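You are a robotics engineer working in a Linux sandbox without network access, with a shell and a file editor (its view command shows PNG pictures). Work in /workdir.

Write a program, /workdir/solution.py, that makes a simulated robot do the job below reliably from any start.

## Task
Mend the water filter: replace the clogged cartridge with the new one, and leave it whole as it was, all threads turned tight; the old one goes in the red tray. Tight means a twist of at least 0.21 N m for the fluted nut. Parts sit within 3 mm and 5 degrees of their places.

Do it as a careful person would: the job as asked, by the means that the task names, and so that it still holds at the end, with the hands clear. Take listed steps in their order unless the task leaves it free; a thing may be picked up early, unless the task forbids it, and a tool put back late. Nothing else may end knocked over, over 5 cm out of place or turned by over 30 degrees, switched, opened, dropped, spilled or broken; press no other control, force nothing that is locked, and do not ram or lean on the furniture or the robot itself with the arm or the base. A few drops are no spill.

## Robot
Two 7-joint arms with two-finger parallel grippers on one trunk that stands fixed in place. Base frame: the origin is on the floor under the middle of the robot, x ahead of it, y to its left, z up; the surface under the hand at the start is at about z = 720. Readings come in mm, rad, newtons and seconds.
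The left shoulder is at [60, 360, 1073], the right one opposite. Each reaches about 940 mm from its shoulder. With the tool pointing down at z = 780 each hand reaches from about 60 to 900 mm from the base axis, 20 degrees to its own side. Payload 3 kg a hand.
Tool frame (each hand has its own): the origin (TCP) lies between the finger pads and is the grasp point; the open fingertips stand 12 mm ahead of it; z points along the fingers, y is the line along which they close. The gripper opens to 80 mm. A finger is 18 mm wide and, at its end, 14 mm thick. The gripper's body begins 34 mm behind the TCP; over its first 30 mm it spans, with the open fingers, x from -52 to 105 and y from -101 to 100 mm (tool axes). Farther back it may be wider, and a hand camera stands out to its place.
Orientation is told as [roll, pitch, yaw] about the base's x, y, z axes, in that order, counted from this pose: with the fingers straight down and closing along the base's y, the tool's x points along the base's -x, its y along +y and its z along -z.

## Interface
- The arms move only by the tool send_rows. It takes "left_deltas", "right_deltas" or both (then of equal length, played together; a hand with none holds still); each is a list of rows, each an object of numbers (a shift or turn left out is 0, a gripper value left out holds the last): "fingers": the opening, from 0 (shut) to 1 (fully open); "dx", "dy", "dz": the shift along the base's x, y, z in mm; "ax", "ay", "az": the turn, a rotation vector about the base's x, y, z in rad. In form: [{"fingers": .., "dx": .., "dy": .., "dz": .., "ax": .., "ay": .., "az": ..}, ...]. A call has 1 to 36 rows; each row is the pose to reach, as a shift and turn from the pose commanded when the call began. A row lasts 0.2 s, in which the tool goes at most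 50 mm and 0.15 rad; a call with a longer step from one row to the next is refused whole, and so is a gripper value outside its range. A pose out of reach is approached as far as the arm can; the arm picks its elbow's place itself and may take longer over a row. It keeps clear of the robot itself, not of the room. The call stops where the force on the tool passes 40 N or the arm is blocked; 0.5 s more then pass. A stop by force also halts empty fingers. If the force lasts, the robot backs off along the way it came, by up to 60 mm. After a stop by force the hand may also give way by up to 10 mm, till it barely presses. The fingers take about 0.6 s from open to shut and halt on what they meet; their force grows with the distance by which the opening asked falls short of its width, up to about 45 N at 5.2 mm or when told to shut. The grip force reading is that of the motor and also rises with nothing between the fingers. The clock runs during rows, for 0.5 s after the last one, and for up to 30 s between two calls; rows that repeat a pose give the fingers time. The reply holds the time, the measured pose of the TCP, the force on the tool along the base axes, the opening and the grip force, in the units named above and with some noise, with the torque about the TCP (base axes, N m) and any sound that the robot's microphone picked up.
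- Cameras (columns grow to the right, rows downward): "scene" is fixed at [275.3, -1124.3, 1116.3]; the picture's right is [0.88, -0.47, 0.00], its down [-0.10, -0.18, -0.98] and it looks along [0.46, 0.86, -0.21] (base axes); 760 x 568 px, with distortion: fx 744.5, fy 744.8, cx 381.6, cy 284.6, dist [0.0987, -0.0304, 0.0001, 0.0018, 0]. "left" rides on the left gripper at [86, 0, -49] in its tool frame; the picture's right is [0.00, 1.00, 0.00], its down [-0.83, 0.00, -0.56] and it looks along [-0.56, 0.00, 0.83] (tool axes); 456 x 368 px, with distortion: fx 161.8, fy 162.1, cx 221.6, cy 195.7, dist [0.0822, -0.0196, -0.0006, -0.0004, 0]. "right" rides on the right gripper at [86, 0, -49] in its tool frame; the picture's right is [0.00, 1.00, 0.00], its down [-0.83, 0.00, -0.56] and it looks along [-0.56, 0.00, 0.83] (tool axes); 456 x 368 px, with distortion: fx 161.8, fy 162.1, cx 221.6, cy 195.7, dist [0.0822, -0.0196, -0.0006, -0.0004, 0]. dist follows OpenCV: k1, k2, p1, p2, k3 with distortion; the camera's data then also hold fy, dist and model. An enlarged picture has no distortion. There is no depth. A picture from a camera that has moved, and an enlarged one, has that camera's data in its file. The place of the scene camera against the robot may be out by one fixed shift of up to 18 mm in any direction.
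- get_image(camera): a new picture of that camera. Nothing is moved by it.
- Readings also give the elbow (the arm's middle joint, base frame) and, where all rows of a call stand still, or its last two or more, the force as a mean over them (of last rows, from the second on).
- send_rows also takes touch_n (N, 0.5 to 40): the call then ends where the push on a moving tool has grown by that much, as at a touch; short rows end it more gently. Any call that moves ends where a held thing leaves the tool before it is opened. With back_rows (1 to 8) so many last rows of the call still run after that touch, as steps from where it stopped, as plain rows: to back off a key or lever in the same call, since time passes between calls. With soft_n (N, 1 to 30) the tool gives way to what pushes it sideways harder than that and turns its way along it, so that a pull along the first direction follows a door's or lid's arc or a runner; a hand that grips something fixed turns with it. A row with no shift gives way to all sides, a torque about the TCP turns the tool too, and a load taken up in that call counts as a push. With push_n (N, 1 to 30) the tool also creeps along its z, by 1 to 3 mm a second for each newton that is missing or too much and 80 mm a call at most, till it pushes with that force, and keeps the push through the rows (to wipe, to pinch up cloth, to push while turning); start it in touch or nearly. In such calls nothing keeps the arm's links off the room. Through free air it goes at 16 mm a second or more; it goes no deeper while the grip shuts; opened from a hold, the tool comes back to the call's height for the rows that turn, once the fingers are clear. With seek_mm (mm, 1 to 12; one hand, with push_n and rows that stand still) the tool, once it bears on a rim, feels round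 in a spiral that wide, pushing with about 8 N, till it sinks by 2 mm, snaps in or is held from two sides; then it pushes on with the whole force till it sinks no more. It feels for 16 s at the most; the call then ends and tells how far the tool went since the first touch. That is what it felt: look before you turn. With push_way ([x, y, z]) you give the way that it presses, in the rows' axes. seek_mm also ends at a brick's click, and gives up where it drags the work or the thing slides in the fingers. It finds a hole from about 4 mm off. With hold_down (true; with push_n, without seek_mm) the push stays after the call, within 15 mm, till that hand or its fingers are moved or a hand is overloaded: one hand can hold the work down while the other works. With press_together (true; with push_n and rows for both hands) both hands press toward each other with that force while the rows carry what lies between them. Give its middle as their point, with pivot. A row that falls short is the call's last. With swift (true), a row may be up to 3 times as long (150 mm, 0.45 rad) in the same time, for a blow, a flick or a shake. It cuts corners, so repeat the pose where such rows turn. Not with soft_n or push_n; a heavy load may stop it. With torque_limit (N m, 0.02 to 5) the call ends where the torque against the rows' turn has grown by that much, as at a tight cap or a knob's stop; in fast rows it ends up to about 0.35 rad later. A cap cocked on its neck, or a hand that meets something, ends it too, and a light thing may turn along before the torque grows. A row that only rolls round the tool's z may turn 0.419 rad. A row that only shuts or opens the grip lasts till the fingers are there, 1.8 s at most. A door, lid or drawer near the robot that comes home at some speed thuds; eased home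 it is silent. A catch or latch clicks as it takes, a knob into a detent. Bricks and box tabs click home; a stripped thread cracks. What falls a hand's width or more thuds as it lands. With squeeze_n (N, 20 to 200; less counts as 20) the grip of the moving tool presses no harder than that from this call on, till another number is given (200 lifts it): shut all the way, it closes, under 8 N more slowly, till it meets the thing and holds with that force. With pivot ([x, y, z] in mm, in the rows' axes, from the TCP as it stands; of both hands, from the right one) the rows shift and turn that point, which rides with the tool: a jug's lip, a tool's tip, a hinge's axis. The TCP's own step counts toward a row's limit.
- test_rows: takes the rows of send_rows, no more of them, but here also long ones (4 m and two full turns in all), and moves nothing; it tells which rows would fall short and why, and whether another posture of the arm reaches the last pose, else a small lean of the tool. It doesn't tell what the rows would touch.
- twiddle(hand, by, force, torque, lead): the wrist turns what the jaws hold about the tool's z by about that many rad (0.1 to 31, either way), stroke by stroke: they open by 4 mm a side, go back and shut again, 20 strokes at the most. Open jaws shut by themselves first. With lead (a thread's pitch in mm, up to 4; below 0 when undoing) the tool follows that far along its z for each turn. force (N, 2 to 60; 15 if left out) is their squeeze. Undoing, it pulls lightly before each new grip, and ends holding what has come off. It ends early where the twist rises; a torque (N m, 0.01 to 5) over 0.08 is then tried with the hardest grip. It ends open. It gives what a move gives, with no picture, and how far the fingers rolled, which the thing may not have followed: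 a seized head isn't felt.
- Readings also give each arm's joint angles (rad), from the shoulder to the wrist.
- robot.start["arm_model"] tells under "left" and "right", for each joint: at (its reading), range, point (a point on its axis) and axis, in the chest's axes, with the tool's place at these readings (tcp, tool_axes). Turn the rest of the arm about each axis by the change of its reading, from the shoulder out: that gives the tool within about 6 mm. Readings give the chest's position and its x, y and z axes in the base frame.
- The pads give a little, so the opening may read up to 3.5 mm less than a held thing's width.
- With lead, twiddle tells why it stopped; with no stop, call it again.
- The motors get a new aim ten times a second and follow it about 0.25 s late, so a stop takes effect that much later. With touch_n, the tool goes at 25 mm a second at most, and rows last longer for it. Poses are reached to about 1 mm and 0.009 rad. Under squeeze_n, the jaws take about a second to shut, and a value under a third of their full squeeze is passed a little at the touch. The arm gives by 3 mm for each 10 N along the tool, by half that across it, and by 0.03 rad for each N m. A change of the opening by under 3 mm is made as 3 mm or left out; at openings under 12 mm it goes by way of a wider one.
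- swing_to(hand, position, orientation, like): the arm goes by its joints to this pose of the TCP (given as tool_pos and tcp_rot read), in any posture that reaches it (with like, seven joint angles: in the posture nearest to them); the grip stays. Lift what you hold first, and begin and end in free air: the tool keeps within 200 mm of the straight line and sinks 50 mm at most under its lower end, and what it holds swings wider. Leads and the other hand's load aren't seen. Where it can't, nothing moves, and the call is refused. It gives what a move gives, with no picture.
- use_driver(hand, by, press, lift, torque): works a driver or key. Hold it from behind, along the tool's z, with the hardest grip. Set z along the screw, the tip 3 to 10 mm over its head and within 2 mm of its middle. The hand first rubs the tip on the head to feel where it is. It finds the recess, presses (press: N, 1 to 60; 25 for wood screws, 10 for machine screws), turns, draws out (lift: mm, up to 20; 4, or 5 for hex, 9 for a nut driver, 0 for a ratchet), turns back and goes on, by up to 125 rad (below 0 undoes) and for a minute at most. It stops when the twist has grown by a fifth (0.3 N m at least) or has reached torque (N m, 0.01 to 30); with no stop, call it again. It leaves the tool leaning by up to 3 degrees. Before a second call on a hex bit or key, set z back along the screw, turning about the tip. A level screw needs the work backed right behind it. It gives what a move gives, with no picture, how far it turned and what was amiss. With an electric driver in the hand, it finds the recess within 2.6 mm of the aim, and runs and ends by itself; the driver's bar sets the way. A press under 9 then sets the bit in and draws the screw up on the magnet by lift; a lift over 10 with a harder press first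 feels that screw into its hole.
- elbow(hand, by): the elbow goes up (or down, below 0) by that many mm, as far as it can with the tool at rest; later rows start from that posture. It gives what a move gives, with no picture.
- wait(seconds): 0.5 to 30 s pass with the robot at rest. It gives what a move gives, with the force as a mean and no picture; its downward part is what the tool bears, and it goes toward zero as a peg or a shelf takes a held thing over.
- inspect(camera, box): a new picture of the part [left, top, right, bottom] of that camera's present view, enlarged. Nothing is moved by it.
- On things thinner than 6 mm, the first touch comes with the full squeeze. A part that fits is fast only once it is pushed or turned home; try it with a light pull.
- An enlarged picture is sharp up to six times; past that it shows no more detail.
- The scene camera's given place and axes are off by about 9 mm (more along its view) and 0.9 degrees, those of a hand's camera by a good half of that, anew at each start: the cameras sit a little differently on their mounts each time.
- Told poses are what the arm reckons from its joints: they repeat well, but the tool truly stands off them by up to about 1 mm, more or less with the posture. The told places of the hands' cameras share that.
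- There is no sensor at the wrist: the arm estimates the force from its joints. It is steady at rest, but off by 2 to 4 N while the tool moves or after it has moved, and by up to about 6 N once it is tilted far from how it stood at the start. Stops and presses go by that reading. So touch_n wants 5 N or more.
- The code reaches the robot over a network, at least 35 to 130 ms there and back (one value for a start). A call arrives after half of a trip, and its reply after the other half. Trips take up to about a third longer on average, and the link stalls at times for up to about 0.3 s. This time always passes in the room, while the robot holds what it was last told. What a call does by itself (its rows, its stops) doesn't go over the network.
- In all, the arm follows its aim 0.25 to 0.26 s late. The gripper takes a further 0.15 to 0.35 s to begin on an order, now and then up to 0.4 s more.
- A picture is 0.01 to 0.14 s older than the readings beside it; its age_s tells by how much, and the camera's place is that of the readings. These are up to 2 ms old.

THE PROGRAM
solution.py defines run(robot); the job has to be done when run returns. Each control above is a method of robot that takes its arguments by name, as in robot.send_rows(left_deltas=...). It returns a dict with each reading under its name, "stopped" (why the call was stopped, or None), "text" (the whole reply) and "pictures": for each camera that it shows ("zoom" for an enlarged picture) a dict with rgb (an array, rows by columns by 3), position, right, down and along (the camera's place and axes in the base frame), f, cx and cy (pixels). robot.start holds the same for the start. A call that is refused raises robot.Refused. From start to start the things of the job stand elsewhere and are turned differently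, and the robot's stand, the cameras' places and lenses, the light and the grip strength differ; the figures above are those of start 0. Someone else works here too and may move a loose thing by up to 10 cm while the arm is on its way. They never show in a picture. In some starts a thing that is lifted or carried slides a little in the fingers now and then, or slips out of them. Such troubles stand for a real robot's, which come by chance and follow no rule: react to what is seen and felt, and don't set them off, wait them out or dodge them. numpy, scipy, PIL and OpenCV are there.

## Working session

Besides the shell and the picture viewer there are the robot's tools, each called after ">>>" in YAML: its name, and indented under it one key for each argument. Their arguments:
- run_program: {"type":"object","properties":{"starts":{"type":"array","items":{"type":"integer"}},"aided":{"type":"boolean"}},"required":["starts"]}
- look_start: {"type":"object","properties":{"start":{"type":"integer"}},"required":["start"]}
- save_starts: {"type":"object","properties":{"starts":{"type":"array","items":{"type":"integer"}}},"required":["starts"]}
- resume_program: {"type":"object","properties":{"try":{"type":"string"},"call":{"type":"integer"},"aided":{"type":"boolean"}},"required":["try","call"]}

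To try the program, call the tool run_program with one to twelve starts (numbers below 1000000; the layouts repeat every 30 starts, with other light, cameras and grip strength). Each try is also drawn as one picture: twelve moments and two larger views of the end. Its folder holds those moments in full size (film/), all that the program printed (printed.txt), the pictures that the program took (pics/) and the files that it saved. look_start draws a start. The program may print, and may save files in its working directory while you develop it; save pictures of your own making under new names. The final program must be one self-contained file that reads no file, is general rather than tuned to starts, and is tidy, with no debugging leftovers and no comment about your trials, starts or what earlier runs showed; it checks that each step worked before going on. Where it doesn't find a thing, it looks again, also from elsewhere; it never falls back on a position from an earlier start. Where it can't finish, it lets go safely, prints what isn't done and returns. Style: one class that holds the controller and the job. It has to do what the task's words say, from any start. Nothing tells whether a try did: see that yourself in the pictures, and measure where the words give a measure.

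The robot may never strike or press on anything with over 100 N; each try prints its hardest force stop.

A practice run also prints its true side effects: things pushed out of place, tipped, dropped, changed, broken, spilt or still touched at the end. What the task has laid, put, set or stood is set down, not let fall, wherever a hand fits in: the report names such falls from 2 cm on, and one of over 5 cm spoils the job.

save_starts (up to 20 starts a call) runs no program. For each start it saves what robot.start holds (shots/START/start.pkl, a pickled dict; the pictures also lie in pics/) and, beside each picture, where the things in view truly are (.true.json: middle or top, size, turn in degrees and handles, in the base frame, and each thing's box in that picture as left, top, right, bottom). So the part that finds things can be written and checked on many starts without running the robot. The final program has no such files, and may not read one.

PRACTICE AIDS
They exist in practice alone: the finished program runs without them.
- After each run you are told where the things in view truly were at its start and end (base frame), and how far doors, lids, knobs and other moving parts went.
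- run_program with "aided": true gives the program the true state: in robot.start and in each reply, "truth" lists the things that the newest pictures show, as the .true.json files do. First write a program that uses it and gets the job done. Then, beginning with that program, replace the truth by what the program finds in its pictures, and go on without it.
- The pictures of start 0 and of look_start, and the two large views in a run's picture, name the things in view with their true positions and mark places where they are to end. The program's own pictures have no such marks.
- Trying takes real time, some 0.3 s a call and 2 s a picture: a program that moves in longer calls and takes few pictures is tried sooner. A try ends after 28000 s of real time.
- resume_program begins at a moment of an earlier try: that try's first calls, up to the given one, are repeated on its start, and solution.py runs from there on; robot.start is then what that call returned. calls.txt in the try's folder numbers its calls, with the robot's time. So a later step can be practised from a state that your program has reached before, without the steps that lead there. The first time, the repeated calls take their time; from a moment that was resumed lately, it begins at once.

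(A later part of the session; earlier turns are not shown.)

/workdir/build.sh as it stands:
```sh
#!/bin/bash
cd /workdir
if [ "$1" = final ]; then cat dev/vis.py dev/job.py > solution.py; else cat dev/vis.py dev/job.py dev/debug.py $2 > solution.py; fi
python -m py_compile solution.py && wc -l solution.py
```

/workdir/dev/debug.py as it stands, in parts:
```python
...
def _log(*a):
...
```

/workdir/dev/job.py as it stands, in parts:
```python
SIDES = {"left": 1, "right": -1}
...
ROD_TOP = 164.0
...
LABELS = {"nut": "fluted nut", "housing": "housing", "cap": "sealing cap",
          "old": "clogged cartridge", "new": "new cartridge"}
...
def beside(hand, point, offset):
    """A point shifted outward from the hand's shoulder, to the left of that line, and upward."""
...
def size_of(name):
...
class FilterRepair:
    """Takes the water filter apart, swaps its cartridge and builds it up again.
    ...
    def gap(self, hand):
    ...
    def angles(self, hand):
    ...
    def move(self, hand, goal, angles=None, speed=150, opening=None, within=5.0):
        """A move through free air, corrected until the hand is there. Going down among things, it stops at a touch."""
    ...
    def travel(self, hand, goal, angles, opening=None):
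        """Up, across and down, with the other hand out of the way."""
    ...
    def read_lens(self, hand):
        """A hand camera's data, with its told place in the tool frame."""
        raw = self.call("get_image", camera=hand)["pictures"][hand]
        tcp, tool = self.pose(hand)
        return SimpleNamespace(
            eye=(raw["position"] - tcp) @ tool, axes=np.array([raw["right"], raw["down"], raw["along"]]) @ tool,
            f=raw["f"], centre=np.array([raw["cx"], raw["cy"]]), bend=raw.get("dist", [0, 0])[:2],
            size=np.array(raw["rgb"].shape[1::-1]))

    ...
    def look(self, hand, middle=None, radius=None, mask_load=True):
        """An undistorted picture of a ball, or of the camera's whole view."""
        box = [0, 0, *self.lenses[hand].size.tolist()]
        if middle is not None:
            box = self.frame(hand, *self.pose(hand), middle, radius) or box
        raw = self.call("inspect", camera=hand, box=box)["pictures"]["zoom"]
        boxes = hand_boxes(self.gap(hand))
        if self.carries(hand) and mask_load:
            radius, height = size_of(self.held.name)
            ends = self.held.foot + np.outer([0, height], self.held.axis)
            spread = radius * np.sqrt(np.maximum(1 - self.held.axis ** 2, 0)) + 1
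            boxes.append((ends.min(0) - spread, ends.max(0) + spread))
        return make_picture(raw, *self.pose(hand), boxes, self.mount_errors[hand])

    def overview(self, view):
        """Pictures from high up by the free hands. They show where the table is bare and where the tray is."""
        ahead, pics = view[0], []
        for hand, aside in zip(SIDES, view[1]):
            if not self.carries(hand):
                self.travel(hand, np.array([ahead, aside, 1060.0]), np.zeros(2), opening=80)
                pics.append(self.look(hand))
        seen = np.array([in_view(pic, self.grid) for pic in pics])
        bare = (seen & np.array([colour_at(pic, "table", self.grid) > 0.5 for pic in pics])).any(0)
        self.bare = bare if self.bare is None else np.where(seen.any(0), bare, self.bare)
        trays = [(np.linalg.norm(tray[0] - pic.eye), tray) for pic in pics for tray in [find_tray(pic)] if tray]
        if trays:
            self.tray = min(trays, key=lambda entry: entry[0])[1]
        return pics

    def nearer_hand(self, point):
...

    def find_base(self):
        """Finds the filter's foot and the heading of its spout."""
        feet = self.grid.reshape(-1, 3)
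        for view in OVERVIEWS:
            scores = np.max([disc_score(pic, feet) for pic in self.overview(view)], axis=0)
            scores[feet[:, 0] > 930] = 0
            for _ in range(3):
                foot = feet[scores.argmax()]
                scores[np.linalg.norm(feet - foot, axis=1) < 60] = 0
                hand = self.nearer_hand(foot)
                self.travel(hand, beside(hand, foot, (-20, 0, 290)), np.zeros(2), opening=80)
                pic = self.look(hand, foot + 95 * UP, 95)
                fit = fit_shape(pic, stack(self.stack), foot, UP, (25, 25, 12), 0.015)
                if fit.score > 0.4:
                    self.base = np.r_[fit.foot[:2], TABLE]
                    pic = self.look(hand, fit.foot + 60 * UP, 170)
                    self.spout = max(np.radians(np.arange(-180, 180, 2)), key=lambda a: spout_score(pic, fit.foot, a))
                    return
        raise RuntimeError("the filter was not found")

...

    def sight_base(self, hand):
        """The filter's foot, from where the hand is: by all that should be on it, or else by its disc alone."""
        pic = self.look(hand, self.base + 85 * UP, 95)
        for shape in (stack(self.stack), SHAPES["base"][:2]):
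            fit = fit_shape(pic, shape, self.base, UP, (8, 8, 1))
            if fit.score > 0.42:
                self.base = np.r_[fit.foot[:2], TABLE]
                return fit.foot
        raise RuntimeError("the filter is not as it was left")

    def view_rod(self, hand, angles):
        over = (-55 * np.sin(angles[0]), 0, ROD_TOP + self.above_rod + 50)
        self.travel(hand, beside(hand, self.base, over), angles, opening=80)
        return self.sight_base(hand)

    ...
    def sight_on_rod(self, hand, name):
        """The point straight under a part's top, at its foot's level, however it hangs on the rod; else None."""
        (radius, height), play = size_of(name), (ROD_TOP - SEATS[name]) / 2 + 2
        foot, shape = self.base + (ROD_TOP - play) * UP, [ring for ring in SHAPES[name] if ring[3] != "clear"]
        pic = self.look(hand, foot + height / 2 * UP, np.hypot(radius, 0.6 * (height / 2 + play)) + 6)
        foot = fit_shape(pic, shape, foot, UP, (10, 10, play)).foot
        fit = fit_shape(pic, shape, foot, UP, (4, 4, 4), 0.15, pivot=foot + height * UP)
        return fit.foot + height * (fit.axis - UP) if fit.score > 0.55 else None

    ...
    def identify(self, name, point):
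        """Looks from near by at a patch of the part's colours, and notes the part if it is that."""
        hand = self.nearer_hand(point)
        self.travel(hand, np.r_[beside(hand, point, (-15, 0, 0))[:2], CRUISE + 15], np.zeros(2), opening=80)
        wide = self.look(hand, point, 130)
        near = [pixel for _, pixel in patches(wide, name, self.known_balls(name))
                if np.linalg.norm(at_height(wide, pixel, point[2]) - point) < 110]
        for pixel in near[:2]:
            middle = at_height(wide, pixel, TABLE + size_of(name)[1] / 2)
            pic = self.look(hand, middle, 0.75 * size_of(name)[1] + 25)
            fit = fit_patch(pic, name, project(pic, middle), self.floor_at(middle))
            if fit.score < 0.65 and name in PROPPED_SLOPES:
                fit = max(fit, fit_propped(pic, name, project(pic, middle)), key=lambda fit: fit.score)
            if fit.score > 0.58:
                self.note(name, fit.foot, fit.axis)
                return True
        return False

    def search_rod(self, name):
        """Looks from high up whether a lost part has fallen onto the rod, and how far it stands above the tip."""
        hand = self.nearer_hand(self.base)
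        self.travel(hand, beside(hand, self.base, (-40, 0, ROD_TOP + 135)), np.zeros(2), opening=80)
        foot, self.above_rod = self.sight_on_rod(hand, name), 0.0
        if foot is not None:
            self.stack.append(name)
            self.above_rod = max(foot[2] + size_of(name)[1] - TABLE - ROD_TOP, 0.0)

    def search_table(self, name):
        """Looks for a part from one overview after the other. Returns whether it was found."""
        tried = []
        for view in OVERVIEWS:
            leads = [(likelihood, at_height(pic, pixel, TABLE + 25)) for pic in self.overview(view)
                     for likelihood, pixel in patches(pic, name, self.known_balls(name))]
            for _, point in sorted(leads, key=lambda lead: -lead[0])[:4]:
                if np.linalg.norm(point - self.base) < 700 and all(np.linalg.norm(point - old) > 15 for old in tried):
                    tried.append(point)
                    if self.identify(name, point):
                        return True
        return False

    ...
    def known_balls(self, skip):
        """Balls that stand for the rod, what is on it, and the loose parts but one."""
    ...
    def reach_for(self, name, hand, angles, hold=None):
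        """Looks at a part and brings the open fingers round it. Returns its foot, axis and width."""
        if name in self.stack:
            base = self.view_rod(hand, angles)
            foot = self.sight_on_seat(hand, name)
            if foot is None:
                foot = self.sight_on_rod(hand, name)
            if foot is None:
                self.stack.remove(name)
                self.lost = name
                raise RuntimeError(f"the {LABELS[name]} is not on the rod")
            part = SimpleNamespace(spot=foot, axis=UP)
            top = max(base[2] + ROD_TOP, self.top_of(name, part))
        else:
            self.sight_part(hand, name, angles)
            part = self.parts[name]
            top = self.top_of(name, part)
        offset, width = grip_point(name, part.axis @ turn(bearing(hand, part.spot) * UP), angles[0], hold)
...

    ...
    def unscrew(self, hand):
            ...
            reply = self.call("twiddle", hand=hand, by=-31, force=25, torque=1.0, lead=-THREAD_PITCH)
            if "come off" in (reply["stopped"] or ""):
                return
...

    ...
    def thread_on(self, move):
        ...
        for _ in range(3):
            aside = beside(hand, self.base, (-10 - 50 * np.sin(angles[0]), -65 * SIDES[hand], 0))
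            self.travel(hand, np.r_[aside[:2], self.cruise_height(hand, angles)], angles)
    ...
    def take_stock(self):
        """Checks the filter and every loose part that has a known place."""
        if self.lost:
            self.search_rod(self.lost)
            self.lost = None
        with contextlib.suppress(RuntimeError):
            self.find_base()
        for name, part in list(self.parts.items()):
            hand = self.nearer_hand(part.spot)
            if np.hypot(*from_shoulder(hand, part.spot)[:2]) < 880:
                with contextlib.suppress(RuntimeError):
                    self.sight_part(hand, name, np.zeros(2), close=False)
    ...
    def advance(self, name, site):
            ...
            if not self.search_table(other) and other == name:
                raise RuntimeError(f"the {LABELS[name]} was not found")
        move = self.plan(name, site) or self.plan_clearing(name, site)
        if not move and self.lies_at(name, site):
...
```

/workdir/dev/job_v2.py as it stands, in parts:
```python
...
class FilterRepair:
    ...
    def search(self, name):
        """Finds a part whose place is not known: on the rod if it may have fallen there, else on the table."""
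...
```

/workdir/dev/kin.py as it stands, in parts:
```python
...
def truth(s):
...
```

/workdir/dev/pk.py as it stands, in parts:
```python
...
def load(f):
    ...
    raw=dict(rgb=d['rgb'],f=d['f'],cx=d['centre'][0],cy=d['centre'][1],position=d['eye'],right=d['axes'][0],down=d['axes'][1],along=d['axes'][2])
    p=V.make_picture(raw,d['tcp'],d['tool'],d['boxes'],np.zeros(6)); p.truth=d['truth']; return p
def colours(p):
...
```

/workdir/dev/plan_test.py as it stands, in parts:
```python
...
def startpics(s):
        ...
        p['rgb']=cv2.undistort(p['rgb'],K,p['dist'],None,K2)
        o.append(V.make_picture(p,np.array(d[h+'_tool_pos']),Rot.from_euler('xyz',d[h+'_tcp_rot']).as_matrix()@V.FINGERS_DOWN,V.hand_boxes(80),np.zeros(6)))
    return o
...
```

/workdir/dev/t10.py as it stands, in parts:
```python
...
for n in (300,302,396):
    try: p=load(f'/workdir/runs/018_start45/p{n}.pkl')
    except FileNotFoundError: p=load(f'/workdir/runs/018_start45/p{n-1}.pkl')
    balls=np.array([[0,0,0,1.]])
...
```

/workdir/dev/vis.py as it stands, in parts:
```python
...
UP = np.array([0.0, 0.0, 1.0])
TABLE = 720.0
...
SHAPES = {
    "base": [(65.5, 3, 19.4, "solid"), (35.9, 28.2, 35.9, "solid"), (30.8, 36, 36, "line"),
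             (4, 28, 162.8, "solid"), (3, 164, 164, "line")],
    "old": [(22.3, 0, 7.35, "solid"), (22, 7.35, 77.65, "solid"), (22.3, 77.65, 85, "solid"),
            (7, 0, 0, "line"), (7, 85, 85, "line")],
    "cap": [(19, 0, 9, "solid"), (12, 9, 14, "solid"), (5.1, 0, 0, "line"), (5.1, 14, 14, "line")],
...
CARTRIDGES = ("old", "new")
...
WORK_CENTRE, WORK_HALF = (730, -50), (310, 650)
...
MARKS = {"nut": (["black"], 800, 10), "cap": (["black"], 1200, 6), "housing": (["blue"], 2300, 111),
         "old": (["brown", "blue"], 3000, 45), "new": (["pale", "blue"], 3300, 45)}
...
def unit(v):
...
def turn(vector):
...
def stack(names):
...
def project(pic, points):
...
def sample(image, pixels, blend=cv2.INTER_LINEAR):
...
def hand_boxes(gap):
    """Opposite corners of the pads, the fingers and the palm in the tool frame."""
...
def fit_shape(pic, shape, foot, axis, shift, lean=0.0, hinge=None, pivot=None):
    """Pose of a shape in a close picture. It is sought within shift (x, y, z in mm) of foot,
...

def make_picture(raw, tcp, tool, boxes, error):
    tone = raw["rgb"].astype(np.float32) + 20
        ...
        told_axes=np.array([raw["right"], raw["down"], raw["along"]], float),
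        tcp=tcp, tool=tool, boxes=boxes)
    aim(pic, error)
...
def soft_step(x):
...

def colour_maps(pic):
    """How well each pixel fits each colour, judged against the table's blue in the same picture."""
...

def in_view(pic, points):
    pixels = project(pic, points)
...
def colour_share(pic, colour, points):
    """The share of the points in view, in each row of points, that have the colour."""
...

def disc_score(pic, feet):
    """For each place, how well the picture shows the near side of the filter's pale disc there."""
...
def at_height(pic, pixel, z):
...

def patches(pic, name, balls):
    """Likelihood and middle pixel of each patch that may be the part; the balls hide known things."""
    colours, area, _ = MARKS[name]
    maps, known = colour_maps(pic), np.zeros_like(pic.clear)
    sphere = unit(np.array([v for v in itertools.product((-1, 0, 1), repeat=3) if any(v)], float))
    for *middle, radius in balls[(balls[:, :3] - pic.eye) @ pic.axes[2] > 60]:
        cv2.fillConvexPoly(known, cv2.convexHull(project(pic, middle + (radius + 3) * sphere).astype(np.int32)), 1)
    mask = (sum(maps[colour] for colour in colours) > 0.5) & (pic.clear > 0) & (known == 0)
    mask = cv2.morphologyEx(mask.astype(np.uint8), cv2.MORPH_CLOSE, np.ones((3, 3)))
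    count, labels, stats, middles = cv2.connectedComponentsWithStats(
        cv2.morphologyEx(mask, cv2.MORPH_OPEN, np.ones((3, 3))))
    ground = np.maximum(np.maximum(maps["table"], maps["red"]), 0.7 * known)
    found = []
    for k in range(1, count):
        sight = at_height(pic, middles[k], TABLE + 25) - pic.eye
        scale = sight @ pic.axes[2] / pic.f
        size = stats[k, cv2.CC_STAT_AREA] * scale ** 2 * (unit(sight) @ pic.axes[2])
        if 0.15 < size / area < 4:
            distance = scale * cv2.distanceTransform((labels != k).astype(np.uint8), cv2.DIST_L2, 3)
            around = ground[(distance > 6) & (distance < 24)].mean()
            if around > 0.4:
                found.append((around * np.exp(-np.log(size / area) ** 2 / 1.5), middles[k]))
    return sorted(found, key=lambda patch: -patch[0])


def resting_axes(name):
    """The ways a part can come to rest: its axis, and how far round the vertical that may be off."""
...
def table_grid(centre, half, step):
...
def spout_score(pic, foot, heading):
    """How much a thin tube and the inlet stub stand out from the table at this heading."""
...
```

```bash
cd /workdir/dev; cat > drops.py <<'EOF'
import re,glob,sys,numpy as np
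N={'nut':'fluted nut','cap':'sealing cap','housing':'clear filter housing','old':'clogged cartridge','new':'new cartridge'}
rows=[]
for d in sorted(glob.glob('/workdir/runs/0[12]*_start*')):
    try: L=open(d+'/log.txt').read().split('\n')
    except FileNotFoundError: continue
    base=None; held=None; truth={}
    for i,l in enumerate(L):
        m=re.search(r'truth (.*) \[(.*)\] (\S+) (\S+)',l)
        if m:
            truth[m[1]]=np.array(eval(m[2]))
            if m[1]=='fluted nut' and base is None: base=truth[m[1]]
        m=re.search(r'\] take \((\w+),',l)
        if m: held=m[1]
        f='FORCED DROP' in l; n='STOP' in l and 'left the tool' in l
        if f or n:
            pos=np.array(eval(re.search(r'(\[\d[^\]]*\]) [\d.]+$',l)[1] if f else re.search(r'pos (\[[^\]]*\])',l)[1]))
            end=None
            for k in L[i+1:]:
                if '] take (' in k: break
                m=re.search(r'truth '+N[held]+r' \[(.*)\] (\S+) (\S+)',k)
                if m: end=np.array(eval(m[1])); tilt=m[2]
            r=np.hypot(*(pos-base)[:2])
            rows.append((held,round(r),f"{d[-11:].strip('/s')} {'F' if f else 'N'} z{pos[2]-720:.0f} -> "+('?' if end is None else f"moved {np.hypot(*(end-pos)[:2]):.0f} r {np.hypot(*(end-base)[:2]):.0f} z {end[2]-720:.0f} tilt {tilt}")))
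for r in sorted(rows):
    if len(sys.argv)<2 or r[0] in sys.argv: print(*r)
EOF
python drops.py
```

```text
cap 1 016_start35 F z188 -> ?
cap 2 016_start41 F z200 -> moved 1839 r 1841 z -713 tilt 180
cap 59 018_start45 F z200 -> moved 80 r 95 z 7 tilt 0
cap 65 016_start31 F z201 -> moved 173 r 233 z 7 tilt 180
cap 66 015_start24 F z201 -> moved 52 r 97 z 7 tilt 0
cap 76 015_start28 F z202 -> moved 360 r 437 z -713 tilt 0
cap 80 014_start12 F z197 -> moved 46 r 116 z 7 tilt 0
cap 81 015_start12 F z201 -> moved 31 r 105 z 7 tilt 0
cap 103 015_start16 F z200 -> ?
cap 104 014_start16 F z201 -> moved 69 r 94 z 7 tilt 180
cap 116 016_start43 F z200 -> ?
cap 145 015_start21 F z200 -> ?
cap 157 015_start10 F z199 -> ?
cap 157 016_start10 F z199 -> moved 58 r 99 z 7 tilt 0
cap 158 014_start10 F z200 -> moved 121 r 279 z 7 tilt 180
cap 169 015_start20 F z199 -> moved 82 r 91 z 7 tilt 0
cap 170 015_start3 N z34 -> moved 2 r 169 z 7 tilt 0
cap 172 016_start3 N z130 -> moved 2 r 171 z 7 tilt 0
cap 173 011_start13 N z146 -> ?
cap 173 013_start13 N z108 -> moved 97 r 88 z 7 tilt 0
cap 275 014_start16 N z140 -> ?
cap 279 014_start16 N z161 -> moved 265 r 338 z -713 tilt 180
housing 1 011_start0 N z199 -> ?
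housing 1 013_start22 N z209 -> moved 1 r 1 z 90 tilt 0
housing 1 018_start44 F z215 -> moved 1 r 1 z 90 tilt 0
housing 1 018_start49 F z299 -> moved 1 r 1 z 90 tilt 0
housing 1 018_start52 F z300 -> moved 1 r 1 z 90 tilt 0
housing 2 016_start8 N z220 -> ?
housing 2 018_start49 F z236 -> moved 2 r 1 z 90 tilt 0
housing 2 018_start50 F z199 -> moved 1 r 1 z 90 tilt 0
housing 70 015_start25 F z301 -> moved 107 r 168 z 62 tilt 0
housing 89 016_start23 F z301 -> moved 108 r 145 z 28 tilt 90
housing 90 015_start23 F z301 -> moved 86 r 4 z 125 tilt 8
housing 145 018_start49 F z300 -> moved 47 r 192 z 29 tilt 90
housing 154 018_start47 N z182 -> moved 2 r 152 z 62 tilt 0
housing 176 018_start47 F z300 -> moved 23 r 153 z 62 tilt 0
housing 182 016_start30 F z302 -> moved 9 r 173 z 62 tilt 0
housing 189 016_start31 F z300 -> moved 80 r 109 z 62 tilt 0
housing 190 014_start12 F z299 -> moved 61 r 128 z 62 tilt 0
housing 212 015_start12 F z300 -> moved 56 r 156 z 62 tilt 0
housing 217 015_start12 N z185 -> moved 1 r 217 z 62 tilt 0
housing 217 015_start12 N z267 -> moved 2 r 217 z 62 tilt 0
housing 219 018_start45 F z174 -> moved 0 r 218 z 62 tilt 0
housing 222 018_start47 F z248 -> moved 2 r 222 z 62 tilt 0
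housing 222 018_start47 N z267 -> moved 1 r 221 z 62 tilt 0
housing 266 016_start8 N z280 -> ?
housing 273 018_start50 F z301 -> moved 86 r 189 z 29 tilt 90
housing 338 016_start10 F z258 -> ?
housing 339 018_start50 F z98 -> moved 82 r 367 z 29 tilt 90
new 63 014_start15 F z256 -> moved 97 r 148 z 42 tilt 0
new 76 018_start46 F z254 -> ?
new 80 016_start30 F z255 -> moved 278 r 220 z 20 tilt 90
new 89 018_start44 F z256 -> moved 63 r 134 z 42 tilt 0
new 96 016_start35 F z254 -> moved 82 r 45 z 78 tilt 23
new 138 018_start44 F z144 -> moved 8 r 131 z 42 tilt 0
new 144 016_start8 F z216 -> ?
new 170 016_start32 F z254 -> moved 115 r 79 z 38 tilt 115
new 222 016_start39 F z141 -> moved 5 r 217 z 42 tilt 0
new 287 011_start22 N z152 -> ?
new 305 015_start4 N z162 -> moved 68 r 355 z 20 tilt 90
new 310 016_start43 F z142 -> ?
new 311 016_start43 F z229 -> ?
nut 39 015_start21 F z193 -> moved 82 r 97 z 8 tilt 180
nut 48 018_start51 F z193 -> moved 512 r 551 z -706 tilt 90
nut 56 018_start48 F z192 -> moved 872 r 867 z -712 tilt 0
nut 61 015_start8 F z192 -> moved 194 r 251 z 14 tilt 90
nut 61 016_start8 F z193 -> moved 104 r 159 z 8 tilt 180
nut 62 014_start8 F z192 -> moved 160 r 222 z 8 tilt 180
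nut 62 018_start47 N z194 -> moved 1682 r 1742 z -706 tilt 90
nut 65 015_start20 F z193 -> moved 88 r 110 z 8 tilt 0
nut 66 014_start14 F z192 -> moved 67 r 105 z 8 tilt 0
nut 70 016_start39 F z192 -> moved 146 r 215 z 14 tilt 90
nut 72 018_start42 F z193 -> moved 1070 r 1108 z -706 tilt 90
nut 72 018_start53 F z193 -> moved 202 r 274 z 8 tilt 0
nut 96 018_start52 F z142 -> moved 2 r 97 z 8 tilt 0
nut 118 014_start15 F z193 -> moved 19 r 98 z 8 tilt 0
nut 125 018_start52 F z194 -> moved 28 r 97 z 8 tilt 0
nut 140 016_start23 N z77 -> moved 45 r 184 z 14 tilt 90
nut 141 016_start31 F z193 -> moved 63 r 164 z 8 tilt 180
nut 142 015_start3 N z87 -> ?
nut 145 018_start45 N z103 -> moved 22 r 147 z 8 tilt 180
nut 151 016_start39 F z197 -> moved 151 r 284 z 8 tilt 180
old 88 015_start25 F z255 -> moved 179 r 148 z 20 tilt 90
old 89 018_start46 F z255 -> moved 98 r 158 z 20 tilt 90
old 185 018_start46 F z113 -> moved 39 r 153 z 20 tilt 90
old 218 016_start41 F z255 -> moved 82 r 136 z 42 tilt 0
old 241 014_start14 F z255 -> moved 120 r 121 z 42 tilt 0
old 331 015_start24 F z255 -> moved 118 r 213 z 42 tilt 0
```

```bash
cd /workdir/dev; python - <<'EOF'
v=open('vis.py').read()
def rep(a,b,n=1):
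    global v
    assert v.count(a)==n,(a,v.count(a))
    v=v.replace(a,b)
old=v[v.index('def colour_maps(pic):'):v.index('def in_view')]
rep(old,'''def log_colours(pic):
    return np.log(cv2.GaussianBlur(pic.rgb.astype(np.float32), (0, 0), 0.6) + 8)


def table_tint(pic):
    """The table's colour as this camera sees it, from a picture that shows the middle of the table."""
    points = table_grid(WORK_CENTRE, (140, 380), 6).reshape(-1, 3)
    return np.median(sample(log_colours(pic), project(pic, points[in_view(pic, points)])), axis=0)


def colour_maps(pic):
    """How well each pixel fits each colour, judged against the table's blue."""
    if not hasattr(pic, "colours"):
        colours = log_colours(pic) - pic.tint
        table = np.abs(colours[..., 0] - colours[..., 2]) < 0.15
        if table.sum() > 500:
            colours -= np.median(colours[table], axis=0)
        red, light, blue = np.moveaxis(colours, 2, 0)
        warmth = red - blue
        is_red = soft_step((red - light - 1.0) / 0.1)
        grey = soft_step((warmth - 0.28) / 0.08) * soft_step((1.05 - warmth) / 0.12)
        pic.colours = {
            "table": soft_step((0.2 - np.abs(warmth)) / 0.04) * soft_step((light + 0.8) / 0.1),
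            "pale": grey * soft_step((light + 0.35) / 0.15),
            "black": (soft_step((warmth - 0.15) / 0.1) * soft_step((-0.45 - light) / 0.12)
                      * soft_step((0.53 - red + light) / 0.06)),
            "blue": soft_step((-0.15 - warmth) / 0.08),
            "brown": soft_step((warmth - 0.7) / 0.12) * (1 - is_red) * soft_step((0.3 - light) / 0.1),
            "red": is_red}
    return pic.colours


''')
rep('''def disc_score(pic, feet):''','''def colour_match(pic, name, fit):
    """The share of a fitted part's near side that has the part's colours."""
    r, lo, hi, _ = max((ring for ring in SHAPES[name] if ring[3] != "clear"), key=lambda ring: ring[:3] @ np.array([3, -1, 1]))
    sight = pic.eye - fit.foot
    near = unit(sight - (sight @ fit.axis) * fit.axis)
    points = np.array([fit.foot + z * fit.axis + 0.8 * r * turn(angle * fit.axis) @ near
                       for z in np.linspace(lo, hi, 7)[1:-1] for angle in np.linspace(-0.8, 0.8, 5)])
    return sum(colour_share(pic, colour, points) for colour in MARKS[name][0])


def disc_score(pic, feet):''')
old=v[v.index('def patches('):v.index('def resting_axes')]
rep(old,'''def patches(pic, name, balls):
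    """Likelihood and middle of each patch that may be the part, lying or standing; the balls hide known things."""
    colours, area, station = MARKS[name]
    maps, known = colour_maps(pic), np.zeros_like(pic.clear)
    sphere = unit(np.array([v for v in itertools.product((-1, 0, 1), repeat=3) if any(v)], float))
    for *middle, radius in balls[(balls[:, :3] - pic.eye) @ pic.axes[2] > 60]:
        cv2.fillConvexPoly(known, cv2.convexHull(project(pic, middle + (radius + 3) * sphere).astype(np.int32)), 1)
    mask = (sum(maps[colour] for colour in colours) > 0.5) & (pic.clear > 0) & (known == 0)
    mask = cv2.morphologyEx(mask.astype(np.uint8), cv2.MORPH_CLOSE, np.ones((3, 3)))
    count, labels, stats, middles = cv2.connectedComponentsWithStats(
        cv2.morphologyEx(mask, cv2.MORPH_OPEN, np.ones((3, 3))))
    ground = np.maximum(np.maximum(maps["table"], maps["red"]), 0.7 * known)
    found = []
    for k, height in itertools.product(range(1, count), (25, station) if name == "housing" else (25,)):
        point = at_height(pic, middles[k], TABLE + height)
        scale = (point - pic.eye) @ pic.axes[2] / pic.f
        size = stats[k, cv2.CC_STAT_AREA] * scale ** 2 * (unit(point - pic.eye) @ pic.axes[2])
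        if 0.15 < size / area < 4:
            distance = scale * cv2.distanceTransform((labels != k).astype(np.uint8), cv2.DIST_L2, 3)
            around = ground[(distance > 6) & (distance < 24)].mean()
            if around > 0.4:
                found.append((around * np.exp(-np.log(size / area) ** 2 / 1.5), point))
    return sorted(found, key=lambda patch: -patch[0])


''')
rep('def make_picture(raw, tcp, tool, boxes, error):','def make_picture(raw, tcp, tool, boxes, error, tint):')
rep('tcp=tcp, tool=tool, boxes=boxes)','tcp=tcp, tool=tool, boxes=boxes, tint=tint)')
open('vis.py','w').write(v)

v=open('job.py').read()
rep('''            size=np.array(raw["rgb"].shape[1::-1]))''','''            size=np.array(raw["rgb"].shape[1::-1]), tint=None)''')
rep('boxes, self.mount_errors[hand])','boxes, self.mount_errors[hand], self.lenses[hand].tint)')
rep('''                pics.append(self.look(hand))
''','''                pics.append(self.look(hand))
                pics[-1].tint = self.lenses[hand].tint = table_tint(pics[-1])
''')
rep('''        near = [pixel for _, pixel in patches(wide, name, self.known_balls(name))
                if np.linalg.norm(at_height(wide, pixel, point[2]) - point) < 110]
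        for pixel in near[:2]:
            middle = at_height(wide, pixel, TABLE + size_of(name)[1] / 2)
''','''        near = [patch for _, patch in patches(wide, name, self.known_balls(name)) if np.linalg.norm(patch - point) < 110]
        for patch in near[:2]:
            middle = at_height(wide, project(wide, patch), TABLE + size_of(name)[1] / 2)
''')
rep('''            leads = [(likelihood, at_height(pic, pixel, TABLE + 25)) for pic in self.overview(view)
                     for likelihood, pixel in patches(pic, name, self.known_balls(name))]
            for _, point in sorted(leads, key=lambda lead: -lead[0])[:4]:''','''            leads = [lead for pic in self.overview(view) for lead in patches(pic, name, self.known_balls(name))]
            for _, point in sorted(leads, key=lambda lead: -lead[0])[:5]:''')
open('job.py','w').write(v)

v=open('pk.py').read()
rep("d['boxes'],np.zeros(6)); p.truth=d['truth']; return p","d['boxes'],np.zeros(6),d.get('tint')); p.truth=d['truth']; return p\ndef tints(run):\n    ps=[load(f) for f in sorted(glob.glob(run+'/p*.pkl'))[:2]]\n    return [V.table_tint(p) for p in ps],[p.tool.T@(p.told_eye-p.tcp) for p in ps]")
open('pk.py','w').write(v)
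v=open('plan_test.py').read()
rep("V.hand_boxes(80),np.zeros(6)))","V.hand_boxes(80),np.zeros(6),None)); o[-1].tint=V.table_tint(o[-1])")
open('plan_test.py','w').write(v)
EOF
cat > t12.py <<'EOF'
from pk import *
import re
from multiprocessing import Pool
N={'nut':'fluted nut','cap':'sealing cap','housing':'clear filter housing','old':'clogged cartridge','new':'new cartridge'}
def one(d):
    out=[]; T,_=tints(d); L=open(d+'/log.txt').read()
    calls={}
    hand='left'; 
    for l in L.split('\n'):
        m=re.search(r'(?:sight_part \(|hand=)(left|right)',l)
        if m: hand=m[1]; sure=True
        if 'identify' in l or 'search_rod' in l or 'find_base' in l: sure=False
        m=re.search(r'fit p(\d+) (nut|cap|housing|new) foot \[(.*?)\] d .* lean (\S+) score (\S+)',l)
        if m and sure and float(m[5])>.7 and m[4] in('0.0','180.0'):
            p=load(f'{d}/p{m[1]}.pkl'); p.tint=T[hand=='right']
            fit=NS(foot=np.array(m[3].split(),float),axis=V.UP*(1 if m[4]=='0.0' else -1))
            name=m[2]
            if name=='new':
                name=min(('old','new'),key=lambda n:np.hypot(*(np.array(p.truth[N[n]][0])-fit.foot)[:2]) if N[n] in p.truth else 1e3)
            out.append((name,{n:round(float(V.colour_match(p,n,fit)),2) for n in ([name] if name not in V.CARTRIDGES else V.CARTRIDGES)},d[-11:],m[1]))
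    return out
R=sum(Pool(8).map(one,sorted(glob.glob('/workdir/runs/01[68]_start*'))),[])
for n in N:
    r=sorted([x for x in R if x[0]==n],key=lambda x:x[1][n]); print(n,len(r),np.percentile([x[1][n] for x in r],[5,25,50])*100,[x[1:] for x in r[:4]])
    if n in V.CARTRIDGES:
        o='old' if n=='new' else 'new'; print('   other',np.percentile([x[1][o] for x in r],[50,75,95,100])*100)
EOF
python t12.py
```

```text
nut 183 [36.1 51.5 71. ] [({'nut': 0.22}, '016_start39', '051'), ({'nut': 0.24}, '018_start44', '439'), ({'nut': 0.26}, '018_start44', '051'), ({'nut': 0.3}, '016_start39', '409')]
cap 112 [84. 92. 99.] [({'cap': 0.51}, '016_start31', '291'), ({'cap': 0.71}, '016_start10', '133'), ({'cap': 0.78}, '016_start43', '138'), ({'cap': 0.83}, '016_start39', '304')]
housing 123 [100. 100. 100.] [({'housing': 1.0}, '016_start10', '071'), ({'housing': 1.0}, '016_start10', '087'), ({'housing': 1.0}, '016_start10', '121'), ({'housing': 1.0}, '016_start10', '230')]
old 122 [73.  80.2 85.5] [({'old': 0.0, 'new': 0.96}, '016_start43', '344'), ({'old': 0.01, 'new': 0.97}, '016_start39', '301'), ({'old': 0.01, 'new': 0.93}, '/016_start8', '242'), ({'old': 0.71, 'new': 0.83}, '016_start35', '331')]
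   other [72. 83. 92. 97.]
new 106 [84.2 92.  94.5] [({'old': 0.2, 'new': 0.73}, '018_start51', '219'), ({'old': 0.0, 'new': 0.81}, '016_start30', '178'), ({'old': 0.2, 'new': 0.83}, '018_start51', '192'), ({'old': 0.0, 'new': 0.84}, '016_start30', '097')]
   other [ 1. 18. 20. 20.]
```

```bash
cd /workdir/dev; python - <<'EOF'
v=open('vis.py').read()
def rep(a,b,n=1):
    global v
    assert v.count(a)==n,(a,v.count(a))
    v=v.replace(a,b)
old=v[v.index('def colour_match('):v.index('def disc_score')]
rep(old,'''def colours_agree(pic, name, fit):
    """Whether the near side of a fitted shape has the part's colour. Of the cartridges, the brown one is clogged."""
    r, lo, hi, _ = max((ring for ring in SHAPES[name] if ring[3] != "clear"),
                       key=lambda ring: ring[0] ** 2 * (ring[2] - ring[1]))
    sight = pic.eye - fit.foot
    near = unit(sight - (sight @ fit.axis) * fit.axis)
    points = np.array([fit.foot + z * fit.axis + 0.8 * r * turn(angle * fit.axis) @ near
                       for z in np.linspace(lo, hi, 7)[1:-1] for angle in np.linspace(-0.8, 0.8, 5)])
    if name in CARTRIDGES:
        return (colour_share(pic, "brown", points) > 0.25) == (name == "old")
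    return colour_share(pic, MARKS[name][0][0], points) > 0.1


''')
open('vis.py','w').write(v)
v=open('job.py').read()
rep('''        return fit.foot + height * (fit.axis - UP) if fit.score > 0.55 else None''','''        return fit.foot + height * (fit.axis - UP) if fit.score > 0.55 and colours_agree(pic, name, fit) else None''')
rep('''            if fit.score > 0.58:
''','''            if fit.score > 0.58 and colours_agree(pic, name, fit):
''')
rep('''            if "come off" in (reply["stopped"] or ""):''','''            if "come off" in (reply["stopped"] or "") or self.gap(hand) < 10:''')
rep('''(-10 - 50 * np.sin(angles[0]), -65 * SIDES[hand], 0))''','''(-25 - 50 * np.sin(angles[0]), -95 * SIDES[hand], 0))''')
open('job.py','w').write(v)
EOF
cat > t12.py <<'EOF'
from pk import *
import re
from multiprocessing import Pool
# identify / sight_on_rod fits of earlier runs under the new colour rules
def one(d):
    out=[]; T,E=tints(d); L=open(d+'/log.txt').read(); name=None
    for l in L.split('\n'):
        m=re.search(r'\] (identify|search_rod) \((\w+)',l)
        if m: name=m[2]; kind=m[1]
        elif re.search(r'\] (find_base|plan|sight_part|search_table)',l): name=None
        m=re.search(r'fit p(\d+) \w+ foot \[(.*?)\] d .* lean (\S+) score (\S+)',l)
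        if m and name and float(m[4])>.58 and (float(m[3])<10 or float(m[3])>170):
            p=load(f'{d}/p{m[1]}.pkl'); e=p.tool.T@(p.told_eye-p.tcp); p.tint=T[int(np.linalg.norm(e-E[1])<np.linalg.norm(e-E[0]))]
            fit=NS(foot=np.array(m[2].split(),float),axis=V.UP*(1 if float(m[3])<90 else -1))
            out.append((kind,name,bool(V.colours_agree(p,name,fit)),d[-11:],m[1],m[4]))
    return out
R=sum(Pool(8).map(one,sorted(glob.glob('/workdir/runs/01[568]_start*'))),[])
print(len(R)); 
for r in R:
    if not r[2]: print(r)
for n in (300,302,396):
    T,E=tints('/workdir/runs/018_start45')
    try: p=load(f'/workdir/runs/018_start45/p{n}.pkl')
    except FileNotFoundError: p=load(f'/workdir/runs/018_start45/p{n-1}.pkl')
    p.tint=T[n>300]; print(n,[(round(float(l),2),x) for l,x in V.patches(p,'housing',np.array([[0,0,0,1.]]))])
EOF
python t12.py
```

```text
108
('search_rod', 'nut', False, '018_start47', '394', '0.59')
('search_rod', 'nut', False, '018_start47', '394', '0.61')
('search_rod', 'nut', False, '018_start53', '068', '0.61')
300 [(0.98, array([ 618.4, -313.1,  745. ])), (0.71, array([ 603., -186.,  831.])), (0.58, array([ 767.8, -469.1,  745. ])), (0.32, array([ 717.2, -305.3,  831. ])), (0.14, array([ 783.6, -101.1,  745. ])), (0.05, array([729.3, -23.9, 831. ]))]
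302 [(0.99, array([ 597.9, -207.7,  831. ])), (0.76, array([ 612. , -188.9,  745. ])), (0.57, array([ 768.6, -369.4,  745. ])), (0.44, array([ 717.4, -345.4,  831. ]))]
396 [(0.97, array([ 595.1, -205.8,  831. ])), (0.47, array([ 634.8, -220.7,  745. ]))]
```

```bash
cd /workdir/dev; python - <<'EOF'
v=open('job.py').read()
def rep(a,b,n=1):
    global v
    assert v.count(a)==n,(a,v.count(a))
    v=v.replace(a,b)
rep('''                pic = self.look(hand, foot + 95 * UP, 95)
                fit = fit_shape(pic, stack(self.stack), foot, UP, (25, 25, 12), 0.015)
                if fit.score > 0.4:
                    self.base = np.r_[fit.foot[:2], TABLE]
                    pic = self.look(hand, fit.foot + 60 * UP, 170)
                    self.spout = max(np.radians(np.arange(-180, 180, 2)), key=lambda a: spout_score(pic, fit.foot, a))
                    return
''','''                foot = self.fit_base(hand, foot, (25, 25, 12), 0.015)
                if foot is not None:
                    pic = self.look(hand, foot + 60 * UP, 170)
                    self.spout = max(np.radians(np.arange(-180, 180, 2)), key=lambda a: spout_score(pic, foot, a))
                    return
''')
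old=v[v.index('    def sight_base('):v.index('    def view_rod(')]
rep(old,'''    def sight_base(self, hand):
        foot = self.fit_base(hand, self.base, (8, 8, 1))
        if foot is None:
            raise RuntimeError("the filter is not as it was left")
        return foot

''')
rep('''    def find_base(self):''','''    def fit_base(self, hand, guess, shift, lean=0.0):
        """The filter's foot, from where the hand is: by all that should be on it, or else by its disc alone."""
        pic = self.look(hand, guess + 90 * UP, 95)
        for shape in (stack(self.stack), SHAPES["base"][:2]):
            fit = fit_shape(pic, shape, guess, UP, shift, lean)
            if fit.score > 0.42:
                self.base = np.r_[fit.foot[:2], TABLE]
                return fit.foot
        return None

    def find_base(self):''')
old=v[v.index('    def search_rod('):v.index('    def search_table(')]
rep(old,'''    def search_rod(self, name):
        """Looks from high up whether a lost part is on the rod, and how far it stands above the tip."""
        hand = self.nearer_hand(self.base)
        for spin in (0.0, -1.3 * SIDES[hand]):
            self.travel(hand, beside(hand, self.base, (-40, 0, ROD_TOP + 135)), np.array([0.0, spin]), opening=80)
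            foot = self.sight_on_rod(hand, name)
            if foot is not None:
                self.stack.append(name)
                self.above_rod = max(foot[2] + size_of(name)[1] - TABLE - ROD_TOP, 0.0)
                return
        self.above_rod = 0.0

''')
rep('''        if self.lost:
            self.search_rod(self.lost)
            self.lost = None
        with contextlib.suppress(RuntimeError):
            self.find_base()
''','''        with contextlib.suppress(RuntimeError):
            self.find_base()
        if self.lost:
            self.search_rod(self.lost)
            self.lost = None
''')
rep('''                raise RuntimeError(f"the {LABELS[name]} was not found")
''','''                self.lost = name
                raise RuntimeError(f"the {LABELS[name]} was not found")
''')
open('job.py','w').write(v)
EOF
cat >> hook.py <<'EOF'


_reach, _setdown, _sightb = FilterRepair.reach_for, FilterRepair.set_down, FilterRepair.sight_base
_seat = FilterRepair.sight_on_seat
_moved = {}


def _due(kind):
    _moved[kind] = _moved.get(kind, 0) + 1
    spec = _MOVES.get(_START, {}).get(kind)
    if spec and spec[0] == _moved[kind]:
        _log("   FORCED MOVE", kind, spec)
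        print("moved", kind)
        return np.array([*spec[1], 0.0])


def _hook_sightb(self, hand):
    d = _due("base_before")
    if d is not None:
        self.base = self.base + d
    r = _sightb(self, hand)
    d = _due("base_after")
    if d is not None:
        self.base, r = self.base + d, r + d
    return r


def _hook_seat(self, hand, name):
    r = _seat(self, hand, name)
    d = _due("seat_after")
    if d is not None:
        self.base, r = self.base + d, r + d
    return r


def _hook_setdown(self, move):
    if move.site == "tray":
        d = _due("tray")
        if d is not None:
            self.tray, move.spot = (self.tray[0] + d, self.tray[1]), move.spot + d
    return _setdown(self, move)


FilterRepair.sight_base, FilterRepair.sight_on_seat, FilterRepair.set_down = _hook_sightb, _hook_seat, _hook_setdown
EOF
cat > /tmp/cfg.py <<'EOF'

_SEED, _RATE, _MAX = 2, 0.2, 3
_BIAS = {}
_DROPS = {60: {}, 61: {}, 62: {}, 63: {}, 64: {}, 65: {},
 32: {("new", "on"): (2, 0.0085)}, 35: {("new", "on"): (2, 0.6884631136032956)}, 23: {("housing", "off"): (2, 0.1)},
 53: {("nut", "off"): (1, 0.88)}, 45: {("housing", "on"): (1, 0.02)}}
_MOVES = {60: {"seat_after": (1, (-50, 30)), "tray": (1, (-40, 70))},
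          61: {"seat_after": (2, (-20, -25)), "base_before": (7, (-60, 50))},
          62: {"seat_after": (4, (-30, 60)), "tray": (1, (-25, -25))},
          63: {"base_after": (5, (-30, 40)), "tray": (1, (-50, 0))},
          64: {"base_after": (9, (-20, -30)), "seat_after": (8, (-40, 40))},
          65: {"base_after": (11, (-35, -30)), "seat_after": (3, (-10, 25))}}
EOF
cd ..; cat /tmp/cfg.py dev/hook.py > /tmp/extra.py; ./build.sh x /tmp/extra.py
```

```text
1717 solution.py
```

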